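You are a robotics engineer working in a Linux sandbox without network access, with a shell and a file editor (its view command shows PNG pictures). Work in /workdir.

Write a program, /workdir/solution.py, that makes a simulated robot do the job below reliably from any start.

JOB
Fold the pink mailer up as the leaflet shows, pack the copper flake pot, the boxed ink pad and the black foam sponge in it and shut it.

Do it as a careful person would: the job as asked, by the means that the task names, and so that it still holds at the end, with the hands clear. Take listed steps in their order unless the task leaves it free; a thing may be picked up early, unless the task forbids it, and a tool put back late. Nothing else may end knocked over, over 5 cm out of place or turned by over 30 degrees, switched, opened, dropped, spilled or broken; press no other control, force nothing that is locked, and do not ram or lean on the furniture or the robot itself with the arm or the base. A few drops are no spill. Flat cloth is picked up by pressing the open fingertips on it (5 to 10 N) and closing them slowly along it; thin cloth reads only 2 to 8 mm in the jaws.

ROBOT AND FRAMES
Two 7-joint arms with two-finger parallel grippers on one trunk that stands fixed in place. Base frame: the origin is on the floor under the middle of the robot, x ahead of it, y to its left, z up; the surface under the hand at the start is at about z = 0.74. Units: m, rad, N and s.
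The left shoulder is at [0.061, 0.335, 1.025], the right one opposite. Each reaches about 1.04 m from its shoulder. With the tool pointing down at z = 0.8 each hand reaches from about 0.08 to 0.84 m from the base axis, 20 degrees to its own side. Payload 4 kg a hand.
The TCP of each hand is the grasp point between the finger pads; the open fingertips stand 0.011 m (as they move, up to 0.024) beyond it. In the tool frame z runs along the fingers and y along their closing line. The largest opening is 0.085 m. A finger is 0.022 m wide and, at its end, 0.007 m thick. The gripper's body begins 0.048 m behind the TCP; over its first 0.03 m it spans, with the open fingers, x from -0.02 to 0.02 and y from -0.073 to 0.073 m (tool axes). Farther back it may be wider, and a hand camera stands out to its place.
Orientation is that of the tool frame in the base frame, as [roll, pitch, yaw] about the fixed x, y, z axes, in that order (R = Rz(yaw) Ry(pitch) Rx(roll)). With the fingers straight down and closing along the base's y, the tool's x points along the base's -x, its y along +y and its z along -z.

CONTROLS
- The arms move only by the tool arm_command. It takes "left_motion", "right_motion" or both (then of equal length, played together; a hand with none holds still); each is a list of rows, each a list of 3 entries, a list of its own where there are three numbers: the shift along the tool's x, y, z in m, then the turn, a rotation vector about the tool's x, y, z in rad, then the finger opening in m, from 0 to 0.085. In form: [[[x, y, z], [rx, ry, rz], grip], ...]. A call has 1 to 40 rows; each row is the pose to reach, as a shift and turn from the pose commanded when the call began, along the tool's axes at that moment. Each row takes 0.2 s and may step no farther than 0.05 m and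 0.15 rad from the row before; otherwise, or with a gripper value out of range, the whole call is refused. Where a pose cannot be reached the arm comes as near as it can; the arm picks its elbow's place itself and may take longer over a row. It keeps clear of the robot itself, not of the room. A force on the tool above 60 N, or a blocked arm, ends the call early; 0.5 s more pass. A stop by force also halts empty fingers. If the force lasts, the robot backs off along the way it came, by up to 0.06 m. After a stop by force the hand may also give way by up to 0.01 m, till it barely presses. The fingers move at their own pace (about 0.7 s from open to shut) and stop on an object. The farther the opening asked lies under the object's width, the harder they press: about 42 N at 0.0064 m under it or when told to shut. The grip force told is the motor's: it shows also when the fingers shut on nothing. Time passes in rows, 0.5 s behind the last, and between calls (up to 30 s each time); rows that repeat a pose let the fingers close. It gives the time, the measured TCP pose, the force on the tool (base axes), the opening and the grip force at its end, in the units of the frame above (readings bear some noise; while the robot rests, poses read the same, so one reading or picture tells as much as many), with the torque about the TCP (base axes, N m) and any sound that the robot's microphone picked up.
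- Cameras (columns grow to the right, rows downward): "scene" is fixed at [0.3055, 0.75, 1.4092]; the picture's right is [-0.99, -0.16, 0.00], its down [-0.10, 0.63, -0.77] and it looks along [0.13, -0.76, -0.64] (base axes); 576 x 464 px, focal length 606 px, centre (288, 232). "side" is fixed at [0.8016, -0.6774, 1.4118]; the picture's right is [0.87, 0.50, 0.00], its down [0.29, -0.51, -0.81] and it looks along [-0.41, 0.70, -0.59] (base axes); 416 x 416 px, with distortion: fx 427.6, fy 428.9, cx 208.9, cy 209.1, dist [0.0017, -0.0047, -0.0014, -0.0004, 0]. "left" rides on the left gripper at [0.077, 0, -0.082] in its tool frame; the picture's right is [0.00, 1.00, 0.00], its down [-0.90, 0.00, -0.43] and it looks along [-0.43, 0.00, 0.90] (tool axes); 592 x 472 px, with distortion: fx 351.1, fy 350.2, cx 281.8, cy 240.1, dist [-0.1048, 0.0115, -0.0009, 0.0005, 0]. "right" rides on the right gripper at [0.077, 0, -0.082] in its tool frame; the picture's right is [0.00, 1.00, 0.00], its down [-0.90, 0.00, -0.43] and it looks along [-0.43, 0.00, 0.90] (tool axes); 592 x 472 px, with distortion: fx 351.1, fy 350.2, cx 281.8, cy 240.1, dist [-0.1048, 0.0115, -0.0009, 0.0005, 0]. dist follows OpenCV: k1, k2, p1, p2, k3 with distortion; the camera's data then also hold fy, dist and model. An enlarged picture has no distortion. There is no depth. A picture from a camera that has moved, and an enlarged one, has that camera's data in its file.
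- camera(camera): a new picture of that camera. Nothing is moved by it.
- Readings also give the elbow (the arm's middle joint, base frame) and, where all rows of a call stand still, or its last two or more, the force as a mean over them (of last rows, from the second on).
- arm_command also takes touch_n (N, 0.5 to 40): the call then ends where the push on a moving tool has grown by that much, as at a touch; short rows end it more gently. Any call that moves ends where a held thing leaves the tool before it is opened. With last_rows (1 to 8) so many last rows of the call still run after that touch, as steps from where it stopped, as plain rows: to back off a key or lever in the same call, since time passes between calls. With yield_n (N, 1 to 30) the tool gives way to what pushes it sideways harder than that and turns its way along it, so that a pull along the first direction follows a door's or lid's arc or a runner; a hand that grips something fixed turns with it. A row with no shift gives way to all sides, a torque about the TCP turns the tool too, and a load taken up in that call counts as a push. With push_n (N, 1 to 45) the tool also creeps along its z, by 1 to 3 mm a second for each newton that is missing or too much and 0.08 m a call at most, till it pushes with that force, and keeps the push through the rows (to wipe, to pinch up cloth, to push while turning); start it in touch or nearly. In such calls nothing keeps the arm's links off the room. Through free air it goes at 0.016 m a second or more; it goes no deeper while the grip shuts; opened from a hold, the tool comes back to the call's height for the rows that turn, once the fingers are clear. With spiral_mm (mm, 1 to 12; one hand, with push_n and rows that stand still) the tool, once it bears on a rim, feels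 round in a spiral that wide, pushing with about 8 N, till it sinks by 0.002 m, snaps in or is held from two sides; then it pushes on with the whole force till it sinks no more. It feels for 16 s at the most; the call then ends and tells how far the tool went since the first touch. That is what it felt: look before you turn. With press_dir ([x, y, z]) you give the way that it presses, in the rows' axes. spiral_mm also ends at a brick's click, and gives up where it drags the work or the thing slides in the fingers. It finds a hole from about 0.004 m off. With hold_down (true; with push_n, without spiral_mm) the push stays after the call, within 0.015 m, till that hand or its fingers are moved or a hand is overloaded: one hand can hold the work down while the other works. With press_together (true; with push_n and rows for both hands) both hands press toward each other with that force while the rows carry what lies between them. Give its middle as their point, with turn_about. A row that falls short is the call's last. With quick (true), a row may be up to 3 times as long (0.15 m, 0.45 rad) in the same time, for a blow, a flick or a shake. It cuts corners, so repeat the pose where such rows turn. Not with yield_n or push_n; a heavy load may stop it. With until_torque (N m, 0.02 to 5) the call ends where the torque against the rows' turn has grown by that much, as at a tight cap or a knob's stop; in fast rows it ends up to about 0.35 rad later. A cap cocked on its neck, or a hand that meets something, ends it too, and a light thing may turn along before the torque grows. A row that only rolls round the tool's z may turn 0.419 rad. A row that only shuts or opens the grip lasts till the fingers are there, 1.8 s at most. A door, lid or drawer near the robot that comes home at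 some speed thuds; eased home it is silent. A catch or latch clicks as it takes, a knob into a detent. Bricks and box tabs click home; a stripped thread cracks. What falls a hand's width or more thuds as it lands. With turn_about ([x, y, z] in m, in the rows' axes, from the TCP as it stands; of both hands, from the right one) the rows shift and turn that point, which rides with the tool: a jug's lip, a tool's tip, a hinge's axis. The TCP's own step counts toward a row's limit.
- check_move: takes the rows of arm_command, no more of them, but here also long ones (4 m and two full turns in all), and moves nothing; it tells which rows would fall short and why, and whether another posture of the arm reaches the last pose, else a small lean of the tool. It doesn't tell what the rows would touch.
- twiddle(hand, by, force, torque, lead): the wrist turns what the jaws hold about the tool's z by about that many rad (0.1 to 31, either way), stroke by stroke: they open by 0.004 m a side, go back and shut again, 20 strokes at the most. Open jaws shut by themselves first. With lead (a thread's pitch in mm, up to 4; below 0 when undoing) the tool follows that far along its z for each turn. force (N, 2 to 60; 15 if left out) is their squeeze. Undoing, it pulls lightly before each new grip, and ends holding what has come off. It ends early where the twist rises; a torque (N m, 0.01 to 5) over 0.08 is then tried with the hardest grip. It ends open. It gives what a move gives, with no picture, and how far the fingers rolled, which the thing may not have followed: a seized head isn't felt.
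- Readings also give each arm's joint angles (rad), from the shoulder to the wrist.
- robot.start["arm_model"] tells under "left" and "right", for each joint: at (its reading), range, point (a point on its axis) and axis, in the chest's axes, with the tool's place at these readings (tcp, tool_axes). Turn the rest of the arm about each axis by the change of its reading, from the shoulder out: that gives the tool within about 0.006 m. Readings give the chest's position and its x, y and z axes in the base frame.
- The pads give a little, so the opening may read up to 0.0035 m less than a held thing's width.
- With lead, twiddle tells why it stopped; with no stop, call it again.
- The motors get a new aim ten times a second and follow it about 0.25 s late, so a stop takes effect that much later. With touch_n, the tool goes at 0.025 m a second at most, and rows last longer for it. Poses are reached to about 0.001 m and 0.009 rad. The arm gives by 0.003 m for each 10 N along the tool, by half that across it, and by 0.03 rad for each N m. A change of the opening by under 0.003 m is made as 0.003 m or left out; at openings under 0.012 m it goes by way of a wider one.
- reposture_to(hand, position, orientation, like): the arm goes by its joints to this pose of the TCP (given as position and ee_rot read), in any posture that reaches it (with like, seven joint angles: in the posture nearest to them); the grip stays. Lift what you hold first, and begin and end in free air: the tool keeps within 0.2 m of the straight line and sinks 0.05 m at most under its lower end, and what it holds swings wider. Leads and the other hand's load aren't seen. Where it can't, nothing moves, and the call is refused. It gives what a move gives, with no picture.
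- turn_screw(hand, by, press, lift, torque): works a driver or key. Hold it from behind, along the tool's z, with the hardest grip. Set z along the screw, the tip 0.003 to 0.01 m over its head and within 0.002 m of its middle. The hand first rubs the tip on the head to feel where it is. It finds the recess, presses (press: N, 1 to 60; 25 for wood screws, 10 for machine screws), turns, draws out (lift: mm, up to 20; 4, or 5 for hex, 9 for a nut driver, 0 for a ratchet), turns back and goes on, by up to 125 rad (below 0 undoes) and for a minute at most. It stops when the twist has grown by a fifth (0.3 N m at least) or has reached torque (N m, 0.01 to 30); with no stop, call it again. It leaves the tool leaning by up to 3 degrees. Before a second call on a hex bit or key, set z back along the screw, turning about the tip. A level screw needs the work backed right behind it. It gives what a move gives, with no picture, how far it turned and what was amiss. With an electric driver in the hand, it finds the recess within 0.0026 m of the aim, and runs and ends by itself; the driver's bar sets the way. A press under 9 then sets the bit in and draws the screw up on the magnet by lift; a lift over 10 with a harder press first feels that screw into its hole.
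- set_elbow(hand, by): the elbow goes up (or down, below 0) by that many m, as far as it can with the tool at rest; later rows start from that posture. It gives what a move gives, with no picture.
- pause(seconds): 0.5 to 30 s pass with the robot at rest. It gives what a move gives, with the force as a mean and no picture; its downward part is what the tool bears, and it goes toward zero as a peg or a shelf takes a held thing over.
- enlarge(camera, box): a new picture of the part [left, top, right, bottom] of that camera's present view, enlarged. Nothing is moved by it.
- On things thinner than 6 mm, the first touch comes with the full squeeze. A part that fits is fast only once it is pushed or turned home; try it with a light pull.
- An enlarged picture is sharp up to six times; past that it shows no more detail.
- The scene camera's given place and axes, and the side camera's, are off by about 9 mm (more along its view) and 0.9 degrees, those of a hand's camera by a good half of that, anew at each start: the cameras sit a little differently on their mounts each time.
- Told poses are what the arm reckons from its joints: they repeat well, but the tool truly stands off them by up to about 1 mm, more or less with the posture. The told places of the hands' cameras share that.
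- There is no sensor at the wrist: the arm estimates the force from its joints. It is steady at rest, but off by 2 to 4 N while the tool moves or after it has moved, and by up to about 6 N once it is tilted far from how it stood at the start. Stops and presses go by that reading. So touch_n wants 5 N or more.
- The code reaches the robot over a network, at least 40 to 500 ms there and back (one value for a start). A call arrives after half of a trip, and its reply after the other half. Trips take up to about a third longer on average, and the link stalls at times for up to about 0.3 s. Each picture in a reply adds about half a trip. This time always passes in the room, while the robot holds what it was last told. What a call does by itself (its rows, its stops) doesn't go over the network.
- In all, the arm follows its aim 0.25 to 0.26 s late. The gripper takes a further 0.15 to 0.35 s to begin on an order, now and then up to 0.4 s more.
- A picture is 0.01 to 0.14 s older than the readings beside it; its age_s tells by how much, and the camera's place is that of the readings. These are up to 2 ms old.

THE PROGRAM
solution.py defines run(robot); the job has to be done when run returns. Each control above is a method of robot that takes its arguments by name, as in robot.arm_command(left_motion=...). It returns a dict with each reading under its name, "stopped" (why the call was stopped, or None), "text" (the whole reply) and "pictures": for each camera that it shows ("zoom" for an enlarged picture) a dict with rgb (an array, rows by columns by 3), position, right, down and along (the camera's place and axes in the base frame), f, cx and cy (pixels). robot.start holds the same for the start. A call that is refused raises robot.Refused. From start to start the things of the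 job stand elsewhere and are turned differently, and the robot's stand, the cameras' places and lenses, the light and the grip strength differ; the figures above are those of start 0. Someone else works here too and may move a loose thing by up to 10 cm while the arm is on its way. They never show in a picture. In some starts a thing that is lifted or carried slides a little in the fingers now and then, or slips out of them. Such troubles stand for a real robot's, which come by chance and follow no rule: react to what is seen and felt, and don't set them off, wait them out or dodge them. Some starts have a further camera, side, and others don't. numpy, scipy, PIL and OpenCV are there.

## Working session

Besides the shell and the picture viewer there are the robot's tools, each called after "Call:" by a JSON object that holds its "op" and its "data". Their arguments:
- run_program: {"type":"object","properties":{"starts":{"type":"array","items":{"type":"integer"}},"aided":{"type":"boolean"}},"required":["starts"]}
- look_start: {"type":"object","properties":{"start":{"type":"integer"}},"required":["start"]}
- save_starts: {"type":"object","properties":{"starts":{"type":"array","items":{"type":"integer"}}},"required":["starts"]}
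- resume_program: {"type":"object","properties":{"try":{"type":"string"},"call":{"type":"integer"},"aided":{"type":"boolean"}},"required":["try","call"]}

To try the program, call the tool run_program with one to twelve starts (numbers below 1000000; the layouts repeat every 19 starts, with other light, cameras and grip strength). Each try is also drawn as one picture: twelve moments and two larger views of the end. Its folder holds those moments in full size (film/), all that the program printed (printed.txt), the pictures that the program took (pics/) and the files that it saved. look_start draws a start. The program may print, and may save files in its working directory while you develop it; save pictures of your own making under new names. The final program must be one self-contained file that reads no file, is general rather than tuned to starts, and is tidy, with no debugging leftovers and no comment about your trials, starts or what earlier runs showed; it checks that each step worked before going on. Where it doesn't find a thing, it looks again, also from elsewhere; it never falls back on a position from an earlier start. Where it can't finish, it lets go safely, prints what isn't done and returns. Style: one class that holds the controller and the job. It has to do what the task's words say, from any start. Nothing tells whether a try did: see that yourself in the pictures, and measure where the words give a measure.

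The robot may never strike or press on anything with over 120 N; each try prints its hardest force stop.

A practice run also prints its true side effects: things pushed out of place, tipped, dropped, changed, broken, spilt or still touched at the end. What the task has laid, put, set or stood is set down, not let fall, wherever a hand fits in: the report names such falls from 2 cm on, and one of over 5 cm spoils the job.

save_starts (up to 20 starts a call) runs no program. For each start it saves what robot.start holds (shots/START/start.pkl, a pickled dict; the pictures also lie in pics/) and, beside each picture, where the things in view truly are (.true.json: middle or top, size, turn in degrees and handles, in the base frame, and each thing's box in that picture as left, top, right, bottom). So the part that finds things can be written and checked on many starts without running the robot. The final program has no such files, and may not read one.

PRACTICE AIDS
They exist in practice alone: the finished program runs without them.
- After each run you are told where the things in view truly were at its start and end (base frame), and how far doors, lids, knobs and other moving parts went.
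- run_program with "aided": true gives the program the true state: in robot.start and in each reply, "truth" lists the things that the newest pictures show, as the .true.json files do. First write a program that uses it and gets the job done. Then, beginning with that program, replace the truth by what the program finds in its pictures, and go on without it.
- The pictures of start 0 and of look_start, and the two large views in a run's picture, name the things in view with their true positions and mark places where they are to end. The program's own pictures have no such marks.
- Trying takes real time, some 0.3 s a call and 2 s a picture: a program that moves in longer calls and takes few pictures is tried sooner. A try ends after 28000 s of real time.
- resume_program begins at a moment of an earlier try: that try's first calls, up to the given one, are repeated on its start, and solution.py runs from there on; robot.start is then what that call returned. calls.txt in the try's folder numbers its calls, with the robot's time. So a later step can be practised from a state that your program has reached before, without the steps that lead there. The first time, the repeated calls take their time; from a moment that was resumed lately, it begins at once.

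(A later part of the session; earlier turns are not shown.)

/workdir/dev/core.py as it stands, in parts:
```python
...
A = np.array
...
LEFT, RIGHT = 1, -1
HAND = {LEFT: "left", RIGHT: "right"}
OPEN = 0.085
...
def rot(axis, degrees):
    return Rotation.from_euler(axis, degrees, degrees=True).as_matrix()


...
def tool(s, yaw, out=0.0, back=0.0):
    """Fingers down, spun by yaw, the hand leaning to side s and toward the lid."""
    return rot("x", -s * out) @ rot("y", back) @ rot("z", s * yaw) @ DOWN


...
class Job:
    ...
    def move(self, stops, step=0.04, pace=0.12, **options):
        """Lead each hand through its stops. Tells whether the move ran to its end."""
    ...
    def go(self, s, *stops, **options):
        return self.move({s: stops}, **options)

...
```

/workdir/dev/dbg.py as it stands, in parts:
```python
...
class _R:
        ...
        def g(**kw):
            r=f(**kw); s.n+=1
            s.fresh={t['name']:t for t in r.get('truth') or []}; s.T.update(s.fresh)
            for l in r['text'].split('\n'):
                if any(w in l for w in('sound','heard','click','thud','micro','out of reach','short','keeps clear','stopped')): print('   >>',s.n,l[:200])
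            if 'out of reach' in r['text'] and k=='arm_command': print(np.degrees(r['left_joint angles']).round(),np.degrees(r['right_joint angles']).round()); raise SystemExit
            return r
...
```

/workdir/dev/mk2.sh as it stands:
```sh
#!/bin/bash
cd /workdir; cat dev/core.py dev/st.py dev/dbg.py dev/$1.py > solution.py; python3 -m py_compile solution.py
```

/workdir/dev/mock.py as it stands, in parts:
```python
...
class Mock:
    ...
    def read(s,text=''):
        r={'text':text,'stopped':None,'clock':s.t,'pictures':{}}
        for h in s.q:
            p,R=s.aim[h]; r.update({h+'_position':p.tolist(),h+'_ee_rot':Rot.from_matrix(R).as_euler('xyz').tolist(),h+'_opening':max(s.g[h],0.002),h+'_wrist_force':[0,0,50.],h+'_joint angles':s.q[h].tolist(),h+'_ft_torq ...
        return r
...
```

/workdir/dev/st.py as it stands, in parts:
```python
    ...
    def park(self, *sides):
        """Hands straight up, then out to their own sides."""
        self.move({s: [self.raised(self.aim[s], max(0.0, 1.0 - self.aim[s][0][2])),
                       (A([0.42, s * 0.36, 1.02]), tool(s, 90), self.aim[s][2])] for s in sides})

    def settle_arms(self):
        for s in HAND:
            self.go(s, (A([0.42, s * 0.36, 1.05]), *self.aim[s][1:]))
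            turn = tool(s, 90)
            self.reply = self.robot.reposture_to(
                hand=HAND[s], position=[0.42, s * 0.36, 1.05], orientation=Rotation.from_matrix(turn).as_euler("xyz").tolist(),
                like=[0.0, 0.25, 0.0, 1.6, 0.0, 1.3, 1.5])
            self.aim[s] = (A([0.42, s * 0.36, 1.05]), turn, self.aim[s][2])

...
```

```bash
cd /workdir && cat dev/geo.py; cat tmp/a2.py; python3 -c "
import json
d=json.load(open('shots/8/pics/'+__import__('os').listdir('shots/8/pics')[0].split('.')[0]+'.true.json'))
for t in d['things']: print(t)
" | cut -c1-330 | head -40; ls shots/8/pics
```

```text
"""offline tools: arm IK, hand + mailer models, clearance, drawing"""
import numpy as np,pickle,cv2
from scipy.spatial.transform import Rotation as Rot
from scipy.spatial import cKDTree
from PIL import Image
A=np.array; D=np.diag([-1.,1,-1])
def rx(a): return Rot.from_euler('x',a,degrees=True).as_matrix()
def ry(a): return Rot.from_euler('y',a,degrees=True).as_matrix()
def rz(a): return Rot.from_euler('z',a,degrees=True).as_matrix()
_s=pickle.load(open('/workdir/shots/8/start.pkl','rb')); AM=_s['arm_model']; CH=A(_s['chest position'])
def rod(a,t):
    K=A([[0,-a[2],a[1]],[a[2],0,-a[0]],[-a[1],a[0],0]]); return np.eye(3)+np.sin(t)*K+(1-np.cos(t))*K@K
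def fk(h,q):
    m=AM[h]; R=np.eye(3); t=CH.copy(); P=[];X=[]
    for i in range(7):
        p=A(m['point'][i]); a=A(m['axis'][i]); a=a/np.linalg.norm(a); P.append(R@p+t); X.append(R@a)
        Ri=rod(a,q[i]-m['at'][i]); t=t+R@(p-Ri@p); R=R@Ri
    return R@A(m['tcp'])+t,R@A(m['tool_axes']).T,A(P),A(X)
LIM=A(AM['left']['range'])
def ik(h,q,p,R,n=30,null=0.1):
    q=A(q,float); mid=LIM.mean(1); half=(LIM[:,1]-LIM[:,0])/2
    for it in range(n):
        pc,Rc,P,X=fk(h,q); e=np.r_[p-pc,0.3*Rot.from_matrix(R@Rc.T).as_rotvec()]
        J=np.vstack([np.cross(X,pc-P).T,0.3*X.T]); Ji=J.T@np.linalg.inv(J@J.T+1e-4*np.eye(6))
        s=(q-mid)/half; dq=Ji@e+((np.eye(7)-Ji@J)@(-null*s**7) if it<n-4 else 0)
        dq*=min(1,0.2/np.abs(dq).max()); q=np.clip(q+dq,LIM[:,0],LIM[:,1])
    pc,Rc,P,X=fk(h,q)
    return q,np.linalg.norm(p-pc)+0.3*Rot.from_matrix(R@Rc.T).magnitude()
def tip(g): return float(np.interp(g,[0,.02,.04,.055,.07,.085],[.024,.024,.0224,.0199,.016,.0108]))
def boxpts(lo,hi,d=3.):
    g=[np.linspace(a,b,max(2,int(abs(b-a)/d)+2)) for a,b in zip(lo,hi)]; G=np.stack(np.meshgrid(*g,indexing='ij'),-1)
    m=np.ones(G.shape[:3],bool); m[1:-1,1:-1,1:-1]=False; return G[m]
def bar(a,b,r,w):
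    a=A(a,float);b=A(b,float);L=np.linalg.norm(b-a); t=(b-a)/L; n=A([-t[1],t[0]]); B=boxpts((-w,-r*.7,-r),(w,L+r*.7,r),4)
    yz=a+B[:,1:2]*t+B[:,2:3]*n; return np.c_[B[:,0],yz]
_H={}
def hand(g):
    """dict part -> points in tool frame (m)"""
    k=round(g*1000)
    if k in _H: return _H[k]
    h=k/2; t=tip(g)*1000; J=A([7.8+h,t-44.9]); an=np.arctan2(J[1]+77,J[0]-12.7)-np.arctan2(43,37.6)
    K=A([30.6,-83.6])+A([[np.cos(an),-np.sin(an)],[np.sin(an),np.cos(an)]])@A([31.5,-4]); M=J+A([17.8,-6.5])
    tipb=np.vstack([boxpts((-11,h,t-37.5),(11,h+4,t),2.5),boxpts((-11,h+4,t-37.5),(11,h+6.7,t-1),2.5),boxpts((-7.5,h+6.7,t-40),(7.5,h+13,t-7))])
    link=np.vstack([bar((12.7,-77),J,6,19),bar(J,M,6,12),bar(M,K,6,12.5),bar((30.6,-83.6),K,6,6)])
    a=np.linspace(0,2*np.pi,40); cyl=A([[37.5*np.cos(x),37.5*np.sin(x),z] for x in a for z in np.arange(-310,-102,8)])
    body=np.vstack([cyl,boxpts((-15,-22,-70),(15,22,-50),4),boxpts((-16,-42,-103),(16,42,-70),5),boxpts((-53,-18,-121),(-31,18,-85),5),boxpts((35,-45,-165),(77,45,-137),6)])
    cam=np.vstack([boxpts((-12.5,-18,-12.5),(12.5,18,12.5),4)@ry(-25).T+A([80,0,-99]),boxpts((38,-8,-124),(68,8,-108),6)])
    m=A([1,-1,1]); _H[k]={'fing+':tipb/1e3,'fing-':tipb*m/1e3,'link':np.vstack([link,link*m])/1e3,'body':body/1e3,'cam':cam/1e3}
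    return _H[k]
def rect(u0,u1,v0,v1): return [(u0,v0),(u1,v0),(u1,v1),(u0,v1)]
PAN={'base':(None,None,rect(-56.5,56.5,-93.5,93.5)),
 'F':('base',('u',-56.5,-1),rect(-120,-56.5,-90,90)),'B':('base',('u',56.5,1),rect(56.5,120,-90,90)),
 'lid':('B',('u',120,1),rect(120,229.5,-82,82)),'tuck':('lid',('u',229.5,1),[(229.5,-77.5),(270,-77.5),(282,-71),(286.5,-59),(286.5,59),(282,71),(270,77.5),(229.5,77.5)])}
for S,s in(('L',1),('R',-1)):
    m=lambda P,k=1:[(u*k,v*s) for u,v in P]
    ear=[(117.5,90),(115.5,119),(102,142.5),(63,142.5),(60,139),(60,90)]
    PAN[S+'fe']=('F',('v',90*s,s),m(ear,-1)); PAN[S+'be']=('B',('v',90*s,s),m(ear))
    PAN[S+'o']=('base',('v',93.5*s,s),m(rect(-58,58,93.5,156.5))); PAN[S+'t']=(S+'o',('v',156.5*s,s),m(rect(-54,54,156.5,163.5)))
    PAN[S+'i']=(S+'t',('v',163.5*s,s),m([(-54,163.5),(54,163.5),(51.5,224),(-51.5,224)]))
    PAN[S+'w']=('lid',('v',82*s,s),m([(123,82),(126,94),(132,105),(141,117),(152,127),(168,136.5),(204,136.5),(223,82)]))
def frames(a):
    """panel -> (R,t): flat box coords (m; mid plane z=.0015) -> box coords"""
    F={'base':(np.eye(3),np.zeros(3))}
    for n,(par,hg,_) in PAN.items():
        if par is None: continue
        R0,t0=F[par]; th=a.get(n,0)
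        if hg[0]=='u': R=ry(-th*hg[2]); p=A([hg[1]/1e3,0,0.0015])
        else: R=rx(th*hg[2]); p=A([0,hg[1]/1e3,0.0015])
        F[n]=(R0@R,t0+R0@(p-R@p))
    return F
def pdist(P,poly):
    poly=A(poly)/1e3; a=poly; e=np.roll(poly,-1,0)-poly; d=P[:,None,:2]-a; t=np.clip((d*e).sum(-1)/(e*e).sum(-1),0,1)
    dd=np.linalg.norm(d-t[...,None]*e,axis=-1).min(1); cr=e[:,0]*d[...,1]-e[:,1]*d[...,0]; ins=(cr>0).all(1)|(cr<0).all(1)
    dz=np.abs(P[:,2]-0.0015)-0.0015
    return np.where(ins,dz,np.hypot(dd,np.maximum(dz,0)))
def clear(poses,a,lim=0.008):
    """poses: {hand:(tcp,R,g)} in box frame; returns list of near pairs"""
    F=frames(a); out=[]; allp={}
    for h,(p,R,g) in poses.items():
        H={k:v@R.T+p for k,v in hand(g).items()}; allp[h]=np.vstack(list(H.values()))
        for k,P in H.items():
            if P[:,2].min()<lim: out.append((h[0]+':'+k,'table',P[:,2].min()))
            for n,(Rn,tn) in F.items():
                Q=(P-tn)@Rn; Q=Q[np.abs(Q[:,2])<lim+0.003]
                if len(Q):
                    d=pdist(Q,PAN[n][2]).min()
                    if d<lim: out.append((h[0]+':'+k,n,d))
    s=' '.join('%s-%s %.0f'%(x,y,d*1e3) for x,y,d in out)
    if len(allp)==2: s+=' | hands %.0f'%(cKDTree(allp['left']).query(allp['right'])[0].min()*1e3)
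    return s
def draw(poses,a,views=((0,90),(90,0),(0,0)),size=420,span=0.5,c=(0.03,0,0.08)):
    F=frames(a); ims=[]
    for az,el in views:
        fw=rz(az)@ry(el)@A([1,0,0]); rt=rz(az)@A([0,-1,0]); dn=np.cross(fw,rt); im=np.full((size,size,3),255,np.uint8)
        px=lambda P:np.c_[(P-c)@rt,(P-c)@dn]*size/span+size/2
        for h,(p,R,g) in poses.items():
            for k,v in hand(g).items():
                X=px(v@R.T+p).astype(int); X=X[(X>=0).all(1)&(X<size).all(1)]; im[X[:,1],X[:,0]]=(0,0,200) if h=='left' else (0,130,0)
        for n,(R,t) in F.items():
            P=np.c_[A(PAN[n][2])/1e3,np.full(len(PAN[n][2]),0.0015)]@R.T+t; cv2.polylines(im,[px(P).astype(np.int32)],True,(220,0,60),1,cv2.LINE_AA)
        ims.append(im)
    return np.hstack(ims)
def T(q,R,g,off=(0,0,0)): return (A(q,float)-R@(A([0,0,tip(g)])+A(off)),R,g)
Q0={'left':[0.07,0.48,-0.46,1.32,0.21,1.39,2.62],'right':[0.07,0.48,-0.46,1.32,0.21,1.39,2.62]}
def reach(h,path,o,q=None,verbose=False):
    """follow box-frame path (dense); returns worst error and joint ranges"""
    q=A(Q0[h] if q is None else q); worst=0; Q=[]; p0,R0=fk(h,q)[:2]
    for p,R,g in path:
        p=p+o; w=Rot.from_matrix(R0.T@R).as_rotvec(); n=int(max(np.linalg.norm(p-p0)/0.05,np.linalg.norm(w)/0.15))+1
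        for k in range(1,n+1): q,e=ik(h,q,p0+(p-p0)*k/n,R0@Rot.from_rotvec(w*k/n).as_matrix(),8 if k<n else 20)
        p0,R0=p,R; worst=max(worst,e); Q.append(q)
        if verbose: print(np.degrees(q).round(),round(e,3))
    return worst,A(Q)
import pickle,numpy as np,cv2
from PIL import Image
from scipy.spatial.transform import Rotation as Rot
from scipy.optimize import least_squares
S=pickle.load(open('runs/019_start8/snaps.pkl','rb'))[:6]
A=np.array
def proj(c,P,corr):
    R=np.stack([c['right'],c['down'],c['along']],1)
    R2=R@Rot.from_rotvec(corr[3:6]).as_matrix(); p=c['position']+R@corr[:3]
    q=(P-p)@R2; x=q[...,0]/q[...,2]; y=q[...,1]/q[...,2]; k1,k2,p1,p2,k3=c['dist']
    r2=x*x+y*y; d=1+k1*r2+k2*r2*r2
    return np.stack([c['cx']+c['f']*(x*d+2*p1*x*y+p2*(r2+2*x*x)),c['cy']+c['fy']*(y*d+p1*(r2+2*y*y)+2*p2*x*y)],-1)
def pink(im):
    f=im.astype(float)+1; return (f[...,0]-f[...,1])/(f[...,0]+f[...,1])
def world(uv,b):
    c,s=np.cos(b[2]),np.sin(b[2])
    return np.stack([b[0]+c*uv[...,0]-s*uv[...,1],b[1]+s*uv[...,0]+c*uv[...,1],0*uv[...,0]+0.743],-1)
U,V=np.meshgrid(np.arange(-0.14,0.31,0.001),np.arange(-0.25,0.25,0.001),indexing='ij'); G=np.stack([U,V],-1)
def rect(i,corr,b,im,G=G):
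    px=proj(S[i][1],world(G,b),corr).astype(np.float32)
    return cv2.remap(im,px[...,0],px[...,1],cv2.INTER_LINEAR)
P=[cv2.GaussianBlur(np.clip(pink(s[1]['rgb']),0.03,0.12).astype(np.float32),(0,0),1.5) for s in S]
dark=cv2.dilate((np.max([s[1]['rgb'][...,0] for s in S],0)<0).astype(np.uint8),np.ones((3,3)))
M=np.ones(P[0].shape,np.float32); M[260:,225:330]=0; M[330:]=0; M[:4]=0; M[:,:4]=0; M[:,-4:]=0
b0=A([0.376,0.015,np.radians(1.5)])
def res(x):
    corr=x[:6]; b=b0+x[6:9]
    R=[rect(i,corr,b,P[i],G[::2,::2]) for i in range(6)]
    R+= [r[:,::-1] for r in [rect(i,corr,b,P[i],G[::2,::2][:,::-1]*A([1,-1])) for i in range(6)]]
    return R
x=np.zeros(9)
for it in range(3):
    Ms=[rect(i,x[:6],b0+x[6:],M,G[::2,::2])>0.99 for i in range(6)]+[rect(i,x[:6],b0+x[6:],M,G[::2,::2]*A([1,-1]))>0.99 for i in range(6)]
    Ms=A(Ms); Ms=A([cv2.erode(m.astype(np.uint8),np.ones((7,7)))>0 for m in Ms])
    def f(x):
        R=A(res(x)); mean=(R*Ms).sum(0)/np.maximum(Ms.sum(0),1)
        return np.r_[((R-mean)*Ms).ravel(),x[6]*100]
    def jac(x):
        f0=f(x); return np.stack([(f(x+e*3e-4)-f(x-e*3e-4))/6e-4 for e in np.eye(9)],1)
    r=least_squares(f,x,jac,max_nfev=15); x=r.x; print(r.cost,x[:3]*1000,np.degrees(x[3:6]),x[6:8]*1000,np.degrees(x[8]))
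np.save('tmp/corr8.npy',x)
U,V=np.meshgrid(np.arange(-0.13,0.30,0.00025),np.arange(-0.02,0.24,0.00025),indexing='ij'); G2=np.stack([U,V],-1)
acc=0;ws=0
for i in range(6):
    for m in (1,-1):
        h=S[i][1]['position'][2]-0.74
        w=(rect(i,x[:6],b0+x[6:],M,G2*A([1,m]))>0.99)[...,None]/h**6
        im=S[i][1]['rgb'].astype(np.float32); im=im/np.median(im[...,0][pink(im)>0.1])*200
        acc=acc+rect(i,x[:6],b0+x[6:],im,G2*A([1,m]))*w; ws=ws+w
im=np.clip(acc/np.maximum(ws,1e-9),0,255).astype(np.uint8)
im=np.ascontiguousarray(im.transpose(1,0,2)); Image.fromarray(im).save('tmp/rect_raw.png')
im=np.clip((im.astype(float)-100)*2,0,255).astype(np.uint8)
for u in range(-120,300,10):
    X=int((u+130)*4); cv2.line(im,(X,0),(X,8),(0,0,255)); 
    if u%20==0: cv2.putText(im,str(u),(X-12,22),0,0.4,(0,0,255))
    for v in range(-10,240,10): cv2.circle(im,(X,(v+20)*4),1,(0,0,255),-1)
for v in range(0,240,20): cv2.putText(im,str(v),(2,(v+20)*4+4),0,0.4,(0,0,255))
Image.fromarray(im).save('tmp/rect.png')
{'name': 'pink mailer', 'centre': [0.376, 0.015, 0.741], 'size': [0.186, 0.113, 0.003], 'yaw': -89.0, 'tilt': 0, 'foot_top_z': [0.74, 0.743], 'box': [282, 213, 372, 287]}
{'name': 'copper flake pot', 'centre': [0.301, 0.36, 0.756], 'size': [0.038, 0.037, 0.032], 'yaw': 168.0, 'tilt': 0, 'foot_top_z': [0.74, 0.772], 'box': [265, 381, 298, 419]}
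{'name': 'pink mailer inside', 'top': [0.38, 0.015, 0.743], 'size': [0.142, 0.086], 'yaw': -89.0}
{'name': 'boxed ink pad', 'centre': [0.312, -0.302, 0.751], 'size': [0.035, 0.035, 0.022], 'yaw': -135.0, 'tilt': 0, 'foot_top_z': [0.74, 0.762], 'box': [398, 164, 419, 182]}
{'name': 'black foam sponge', 'centre': [0.442, -0.252, 0.749], 'corners': [[0.428, -0.229, 0.752], [0.433, -0.278, 0.751], [0.456, -0.276, 0.752], [0.451, -0.227, 0.752]], 'top_z': 0.757, 'box': [340, 161, 357, 179]}
{'name': 'pink mailer right inner wall', 'centre': [0.381, -0.179, 0.741], 'handles': [[0.381, -0.202, 0.741]], 'moves': 'turns', 'axis': [-1.0, -0.02, 0.0], 'pivot': [0.38, -0.148, 0.741], 'now': 0.0, 'shut_open': [90.0, 0.0], 'box': [334, 183, 388, 209]}
{'name': 'pink mailer right back ear', 'centre': [0.466, -0.098, 0.741], 'handles': [[0.462, -0.117, 0.741]], 'moves': 'turns', 'axis': [-1.0, -0.02, 0.0], 'pivot': [0.467, -0.072, 0.741], 'now': 0.0, 'shut_open': [90.0, 0.0], 'box': [294, 196, 327, 214]}
{'name': 'pink mailer right wall top', 'centre': [0.38, -0.145, 0.741], 'moves': 'turns', 'axis': [-1.0, -0.02, 0.0], 'pivot': [0.38, -0.141, 0.741], 'now': 0.0, 'shut_open': [90.0, 0.0], 'box': [333, 196, 381, 211]}
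{'name': 'pink mailer right lid wing', 'centre': [0.554, -0.086, 0.741], 'handles': [[0.565, -0.108, 0.741]], 'moves': 'turns', 'axis': [-1.0, -0.02, 0.0], 'pivot': [0.551, -0.062, 0.741], 'now': 0.0, 'shut_open': [90.0, 0.0], 'box': [249, 185, 291, 208]}
{'name': 'pink mailer right outer wall', 'centre': [0.379, -0.11, 0.741], 'moves': 'turns', 'axis': [-1.0, -0.02, 0.0], 'pivot': [0.378, -0.078, 0.741], 'now': -0.0, 'shut_open': [90.0, 0.0], 'box': [321, 197, 382, 228]}
{'name': 'pink mailer left back ear', 'centre': [0.46, 0.132, 0.741], 'handles': [[0.456, 0.152, 0.741]], 'moves': 'turns', 'axis': [1.0, 0.02, 0.0], 'pivot': [0.463, 0.107, 0.741], 'now': 0.0, 'shut_open': [90.0, 0.0], 'box': [247, 258, 281, 285]}
{'name': 'pink mailer left wall top', 'centre': [0.372, 0.175, 0.741], 'moves': 'turns', 'axis': [1.0, 0.02, 0.0], 'pivot': [0.372, 0.172, 0.741], 'now': 0.0, 'shut_open': [90.0, 0.0], 'box': [266, 291, 323, 313]}
{'name': 'pink mailer left outer wall', 'centre': [0.373, 0.14, 0.741], 'moves': 'turns', 'axis': [1.0, 0.02, 0.0], 'pivot': [0.374, 0.109, 0.741], 'now': -0.0, 'shut_open': [90.0, 0.0], 'box': [265, 268, 339, 313]}
{'name': 'pink mailer left inner wall', 'centre': [0.371, 0.209, 0.741], 'handles': [[0.371, 0.233, 0.741]], 'moves': 'turns', 'axis': [1.0, 0.02, 0.0], 'pivot': [0.372, 0.178, 0.741], 'now': 0.0, 'shut_open': [90.0, 0.0], 'box': [251, 294, 322, 340]}
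{'name': 'pink mailer right front ear', 'centre': [0.292, -0.102, 0.741], 'handles': [[0.297, -0.121, 0.741]], 'moves': 'turns', 'axis': [-1.0, -0.02, 0.0], 'pivot': [0.29, -0.077, 0.741], 'now': -0.0, 'shut_open': [90.0, 0.0], 'box': [373, 216, 403, 237]}
{'name': 'pink mailer left lid wing', 'centre': [0.548, 0.125, 0.741], 'handles': [[0.559, 0.148, 0.741]], 'moves': 'turns', 'axis': [1.0, 0.02, 0.0], 'pivot': [0.547, 0.101, 0.741], 'now': 0.0, 'shut_open': [90.0, 0.0], 'box': [202, 239, 253, 265]}
000_left.json
000_left.png
000_left.true.json
000_right.json
000_right.png
000_right.true.json
000_scene.json
000_scene.png
000_scene.true.json
000_side.json
000_side.png
000_side.true.json
```

View /workdir/tmp/top.jpg

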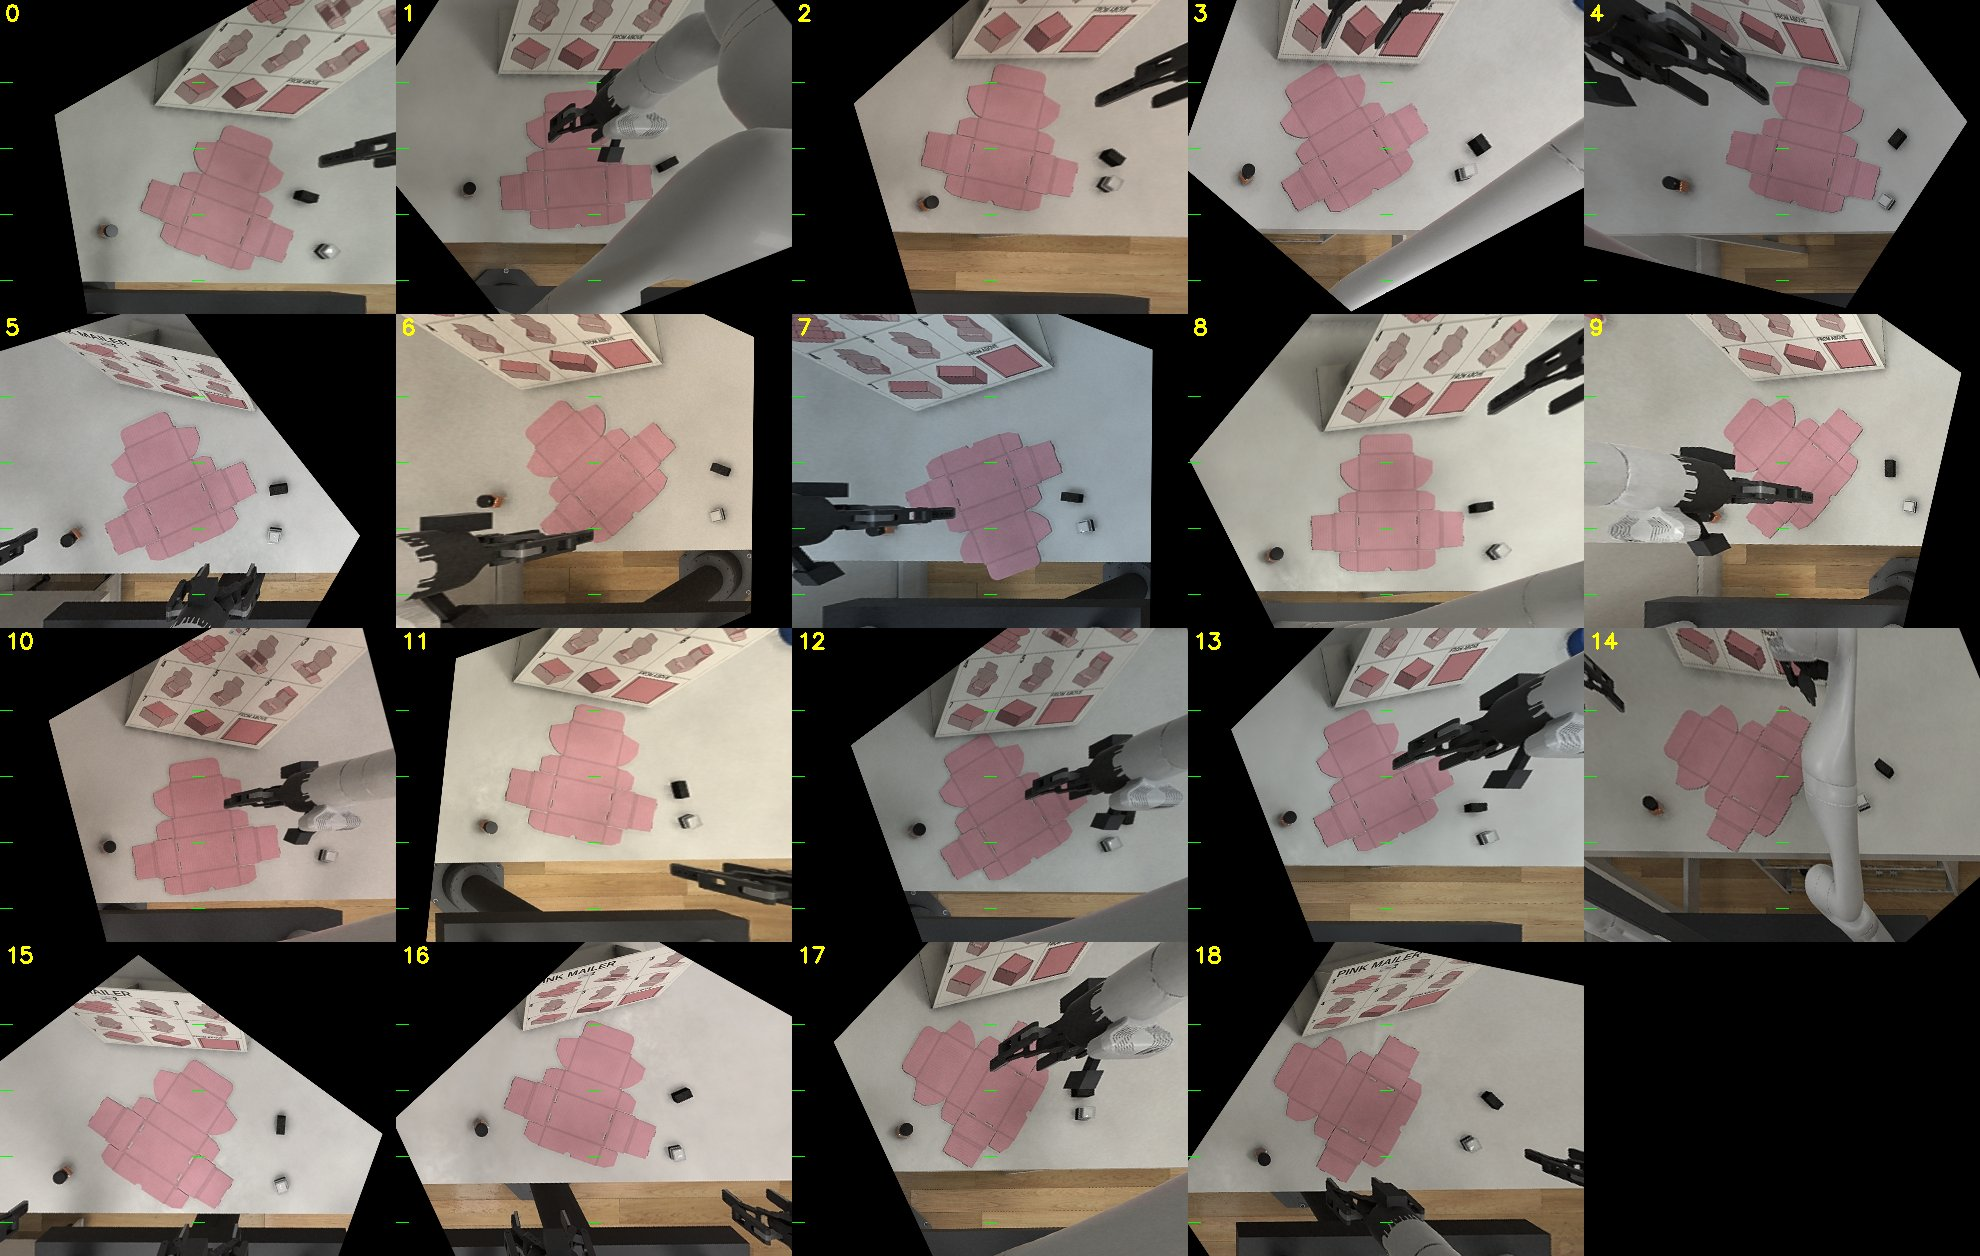

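```bash
cd /workdir && cat > tmp/v0.py <<'E'
import pickle,json,glob,numpy as np
names={}
for n in range(19):
    s=pickle.load(open(f'shots/{n}/start.pkl','rb')); T={}
    for f in glob.glob(f'shots/{n}/pics/*.true.json'):
        for t in json.load(open(f))['things']: T[t['name']]=t
    o=[(k,t.get('centre') or t.get('top'),t.get('size')) for k,t in T.items() if not any(w in k for w in('mailer','flake','ink pad','foam sp'))]
    p=T['copper flake pot']; i=T['boxed ink pad']; g=T['black foam sponge']; c=np.array(g['corners'])
    print(n,np.round(s['chest position'],3),T['pink mailer']['foot_top_z'],p['size'],i['size'],np.linalg.norm(c-np.roll(c,1,0),axis=1).round(3)[:2],g['top_z'],'L',np.round(s['left_position'],2),'R',np.round(s['right_position'],2),'f',round(s['pictures']['left']['f']),s['pictures']['left']['rgb'].shape[:2],o)
E
python3 tmp/v0.py | cut -c1-420; python3 -c "
import pickle,numpy as np
from scipy.spatial.transform import Rotation as R
for n in (0,3,7,14):
    s=pickle.load(open(f'/workdir/shots/{n}/start.pkl','rb')); c=s['pictures']['left']; r=R.from_euler('xyz',s['left_ee_rot']).as_matrix()
    print(n,(r.T@(np.array(c['position'])-s['left_position'])).round(4),(r.T@c['along']).round(3),c['cx'],c['cy'],c.get('dist'))
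print(s.keys())"
```

```text
0 [-0.     0.     1.025] [0.74, 0.743] [0.038, 0.037, 0.032] [0.035, 0.035, 0.022] [0.05  0.023] 0.757 L [0.45 0.1  1.05] R [ 0.48 -0.36  1.04] f 351 (472, 592) []
1 [-0.    -0.     1.025] [0.74, 0.743] [0.038, 0.037, 0.032] [0.035, 0.035, 0.022] [0.024 0.05 ] 0.757 L [0.49 0.23 0.99] R [ 0.51 -0.2   1.03] f 351 (472, 592) []
2 [-0.     0.     1.025] [0.74, 0.743] [0.038, 0.037, 0.032] [0.035, 0.035, 0.022] [0.05  0.024] 0.757 L [0.53 0.1  1.01] R [ 0.47 -0.27  1.05] f 351 (472, 592) []
3 [ 0.    -0.     1.025] [0.74, 0.743] [0.038, 0.037, 0.032] [0.035, 0.035, 0.022] [0.049 0.024] 0.757 L [0.52 0.35 1.02] R [ 0.5  -0.2   1.05] f 351 (472, 592) []
4 [ 0.    -0.     1.025] [0.74, 0.743] [0.038, 0.037, 0.032] [0.035, 0.035, 0.022] [0.024 0.05 ] 0.757 L [0.52 0.16 1.03] R [ 0.46 -0.29  1.08] f 351 (472, 592) []
5 [-0.     0.     1.025] [0.74, 0.743] [0.038, 0.037, 0.032] [0.035, 0.035, 0.022] [0.023 0.049] 0.757 L [0.56 0.29 0.98] R [ 0.51 -0.19  1.02] f 351 (472, 592) []
6 [-0.     0.     1.025] [0.74, 0.743] [0.038, 0.037, 0.032] [0.035, 0.035, 0.022] [0.05  0.023] 0.757 L [0.44 0.13 1.06] R [ 0.46 -0.28  1.05] f 351 (472, 592) []
7 [-0.    -0.     1.025] [0.74, 0.743] [0.038, 0.037, 0.032] [0.035, 0.035, 0.022] [0.049 0.023] 0.757 L [0.51 0.18 1.02] R [ 0.47 -0.27  1.05] f 351 (472, 592) []
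8 [-0.    -0.     1.025] [0.74, 0.743] [0.038, 0.037, 0.032] [0.035, 0.035, 0.022] [0.023 0.049] 0.757 L [0.43 0.17 1.08] R [ 0.49 -0.24  1.01] f 351 (472, 592) []
9 [-0.     0.     1.025] [0.74, 0.743] [0.038, 0.037, 0.032] [0.035, 0.035, 0.022] [0.049 0.024] 0.757 L [0.45 0.09 1.07] R [ 0.46 -0.3   1.05] f 351 (472, 592) []
10 [-0.    -0.     1.025] [0.74, 0.743] [0.038, 0.037, 0.032] [0.035, 0.035, 0.022] [0.023 0.05 ] 0.757 L [0.46 0.04 0.98] R [ 0.51 -0.41  1.07] f 351 (472, 592) []
11 [-0.    -0.     1.025] [0.74, 0.743] [0.038, 0.037, 0.032] [0.035, 0.035, 0.022] [0.049 0.024] 0.757 L [0.43 0.16 1.06] R [ 0.49 -0.23  1.01] f 351 (472, 592) []
12 [-0.    -0.     1.025] [0.74, 0.743] [0.038, 0.037, 0.032] [0.035, 0.035, 0.022] [0.024 0.05 ] 0.757 L [0.46 0.05 0.98] R [ 0.48 -0.4   1.  ] f 351 (472, 592) []
13 [ 0.    -0.     1.025] [0.74, 0.743] [0.038, 0.037, 0.032] [0.035, 0.035, 0.022] [0.023 0.05 ] 0.757 L [0.52 0.17 1.  ] R [ 0.53 -0.36  1.  ] f 351 (472, 592) []
14 [ 0.    -0.     1.025] [0.74, 0.743] [0.038, 0.037, 0.032] [0.035, 0.035, 0.022] [0.05  0.024] 0.757 L [0.5  0.22 1.01] R [ 0.55 -0.3   0.99] f 351 (472, 592) []
15 [-0.     0.     1.025] [0.74, 0.743] [0.038, 0.037, 0.032] [0.035, 0.035, 0.022] [0.023 0.049] 0.757 L [0.46 0.29 1.05] R [ 0.44 -0.13  1.08] f 351 (472, 592) []
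16 [-0.    -0.     1.025] [0.74, 0.743] [0.038, 0.037, 0.032] [0.035, 0.035, 0.022] [0.023 0.05 ] 0.757 L [0.49 0.24 1.04] R [ 0.51 -0.19  1.02] f 351 (472, 592) []
17 [ 0.    -0.     1.025] [0.74, 0.743] [0.038, 0.037, 0.032] [0.035, 0.035, 0.022] [0.024 0.049] 0.757 L [0.52 0.15 0.99] R [ 0.55 -0.3   0.99] f 351 (472, 592) []
18 [-0.    -0.     1.025] [0.74, 0.743] [0.038, 0.037, 0.032] [0.035, 0.035, 0.022] [0.05  0.024] 0.757 L [0.47 0.27 1.  ] R [ 0.52 -0.16  0.98] f 351 (472, 592) []
0 [ 0.0763 -0.0001 -0.0823] [-0.43   0.002  0.903] 281.8 240.1 [-0.1048  0.0115 -0.0009  0.0005  0.    ]
3 [ 0.0762  0.     -0.0824] [-0.43  -0.001  0.903] 281.8 240.1 [-0.1048  0.0115 -0.0009  0.0005  0.    ]
7 [ 0.0764  0.0002 -0.0822] [-0.43   0.     0.903] 281.8 240.1 [-0.1048  0.0115 -0.0009  0.0005  0.    ]
14 [ 0.0762  0.     -0.0826] [-0.43   0.001  0.903] 281.8 240.1 [-0.1048  0.0115 -0.0009  0.0005  0.    ]
dict_keys(['stopped', 'text', 'clock', 'left_position', 'left_ee_rot', 'left_wrist_force', 'left_ft_torque', 'left_opening', 'left_grip_force', 'left_joint angles', 'left_elbow', 'right_position', 'right_ee_rot', 'right_wrist_force', 'right_ft_torque', 'right_opening', 'right_grip_force', 'right_joint angles', 'right_elbow', 'chest position', 'chest axes', 'pictures', 'arm_model'])
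```

```bash
cd /workdir
cat >> dev/core.py <<'E'

    @staticmethod
    def viewpoint(target, turn, distance, grip=0.0):
        """The pose from which the hand's camera sees target that far off, clear of the fingers."""
        return A(target) - turn @ (A([0.077, 0, -0.082]) + distance * A([-0.22, 0, 0.975])), turn, grip
E
cat > dev/x3.py <<'E'
def exp(b):
    out=[]
    def snap(tag,s):
        r=b.robot.camera(camera=HAND[s]); out.append((tag,s,r['pictures'][HAND[s]],dict(b.robot.fresh)))
    b.settle_arms()
    b.move({s:[b.viewpoint([0.5,s*0.22,0.74],tool(s,0,back=8),0.5)] for s in HAND})
    for s in HAND: snap('over',s)
    T=b.robot.T; m=T['pink mailer']; b.origin=A([*m['centre'][:2],0.74]); b.axes=rot('z',m['yaw']+90)
    b.park(LEFT,RIGHT)
    for s in HAND:
        for yaw in (0,90,180):
            b.go(s,b.viewpoint(b.origin+b.axes@[0.05,0,0],tool(s,yaw,out=15,back=-8),0.36)); snap('cal',s)
        b.park(s)
    for k in ('copper flake pot','boxed ink pad','black foam sponge'):
        c=A(T[k]['centre']); s=int(np.sign(c[1]))
        for yaw,back in ((0,13),(90,0)):
            b.go(s,b.viewpoint(c,tool(s,yaw,back=back),0.22,OPEN)); snap(k,s)
        b.park(s)
    pickle.dump(out,open('snaps.pkl','wb'))
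E
dev/mk2.sh x3; cat > tmp/m5.py <<'E'
import sys; sys.path[:0]=['/workdir/dev']; from mock import *
for x,y,h in ((.35,-.04,8),(.57,.12,30),(.57,-.07,-15),(.53,0,201)):
    j,m,sol=job(x,y,h,verbose=False); print(x,y,h); j.settle_arms(); tool=sol.tool
    j.move({s:[j.viewpoint([0.5,s*0.22,0.74],tool(s,0,back=8),0.5)] for s in (1,-1)}); j.park(1,-1)
    for s in (1,-1):
        for yaw in (0,90,180): j.go(s,j.viewpoint(j.origin+j.axes@[0.05,0,0],tool(s,yaw,out=15,back=-8),0.36))
        j.park(s)
E
python3 tmp/m5.py
```

```text
0.35 -0.04 8
1 settle_arms l [-41  12 -44  96   8  76 175] near:J7 0 |J6|min 76 SHORT 0.004
0.57 0.12 30
1 settle_arms l [-41  12 -44  96   8  76 175] near:J7 0 |J6|min 76 SHORT 0.004
0.57 -0.07 -15
1 settle_arms l [-41  12 -44  96   8  76 175] near:J7 0 |J6|min 76 SHORT 0.004
0.53 0 201
1 settle_arms l [-41  12 -44  96   8  76 175] near:J7 0 |J6|min 76 SHORT 0.004
```

```bash
cd /workdir && python3 - <<'E'
s=open('dev/st.py').read()
s=s.replace("""            self.go(s, (A([0.42, s * 0.36, 1.05]), *self.aim[s][1:]))
""","")
open('dev/st.py','w').write(s)
E
dev/mk2.sh x3
```

```text
(no output)
```

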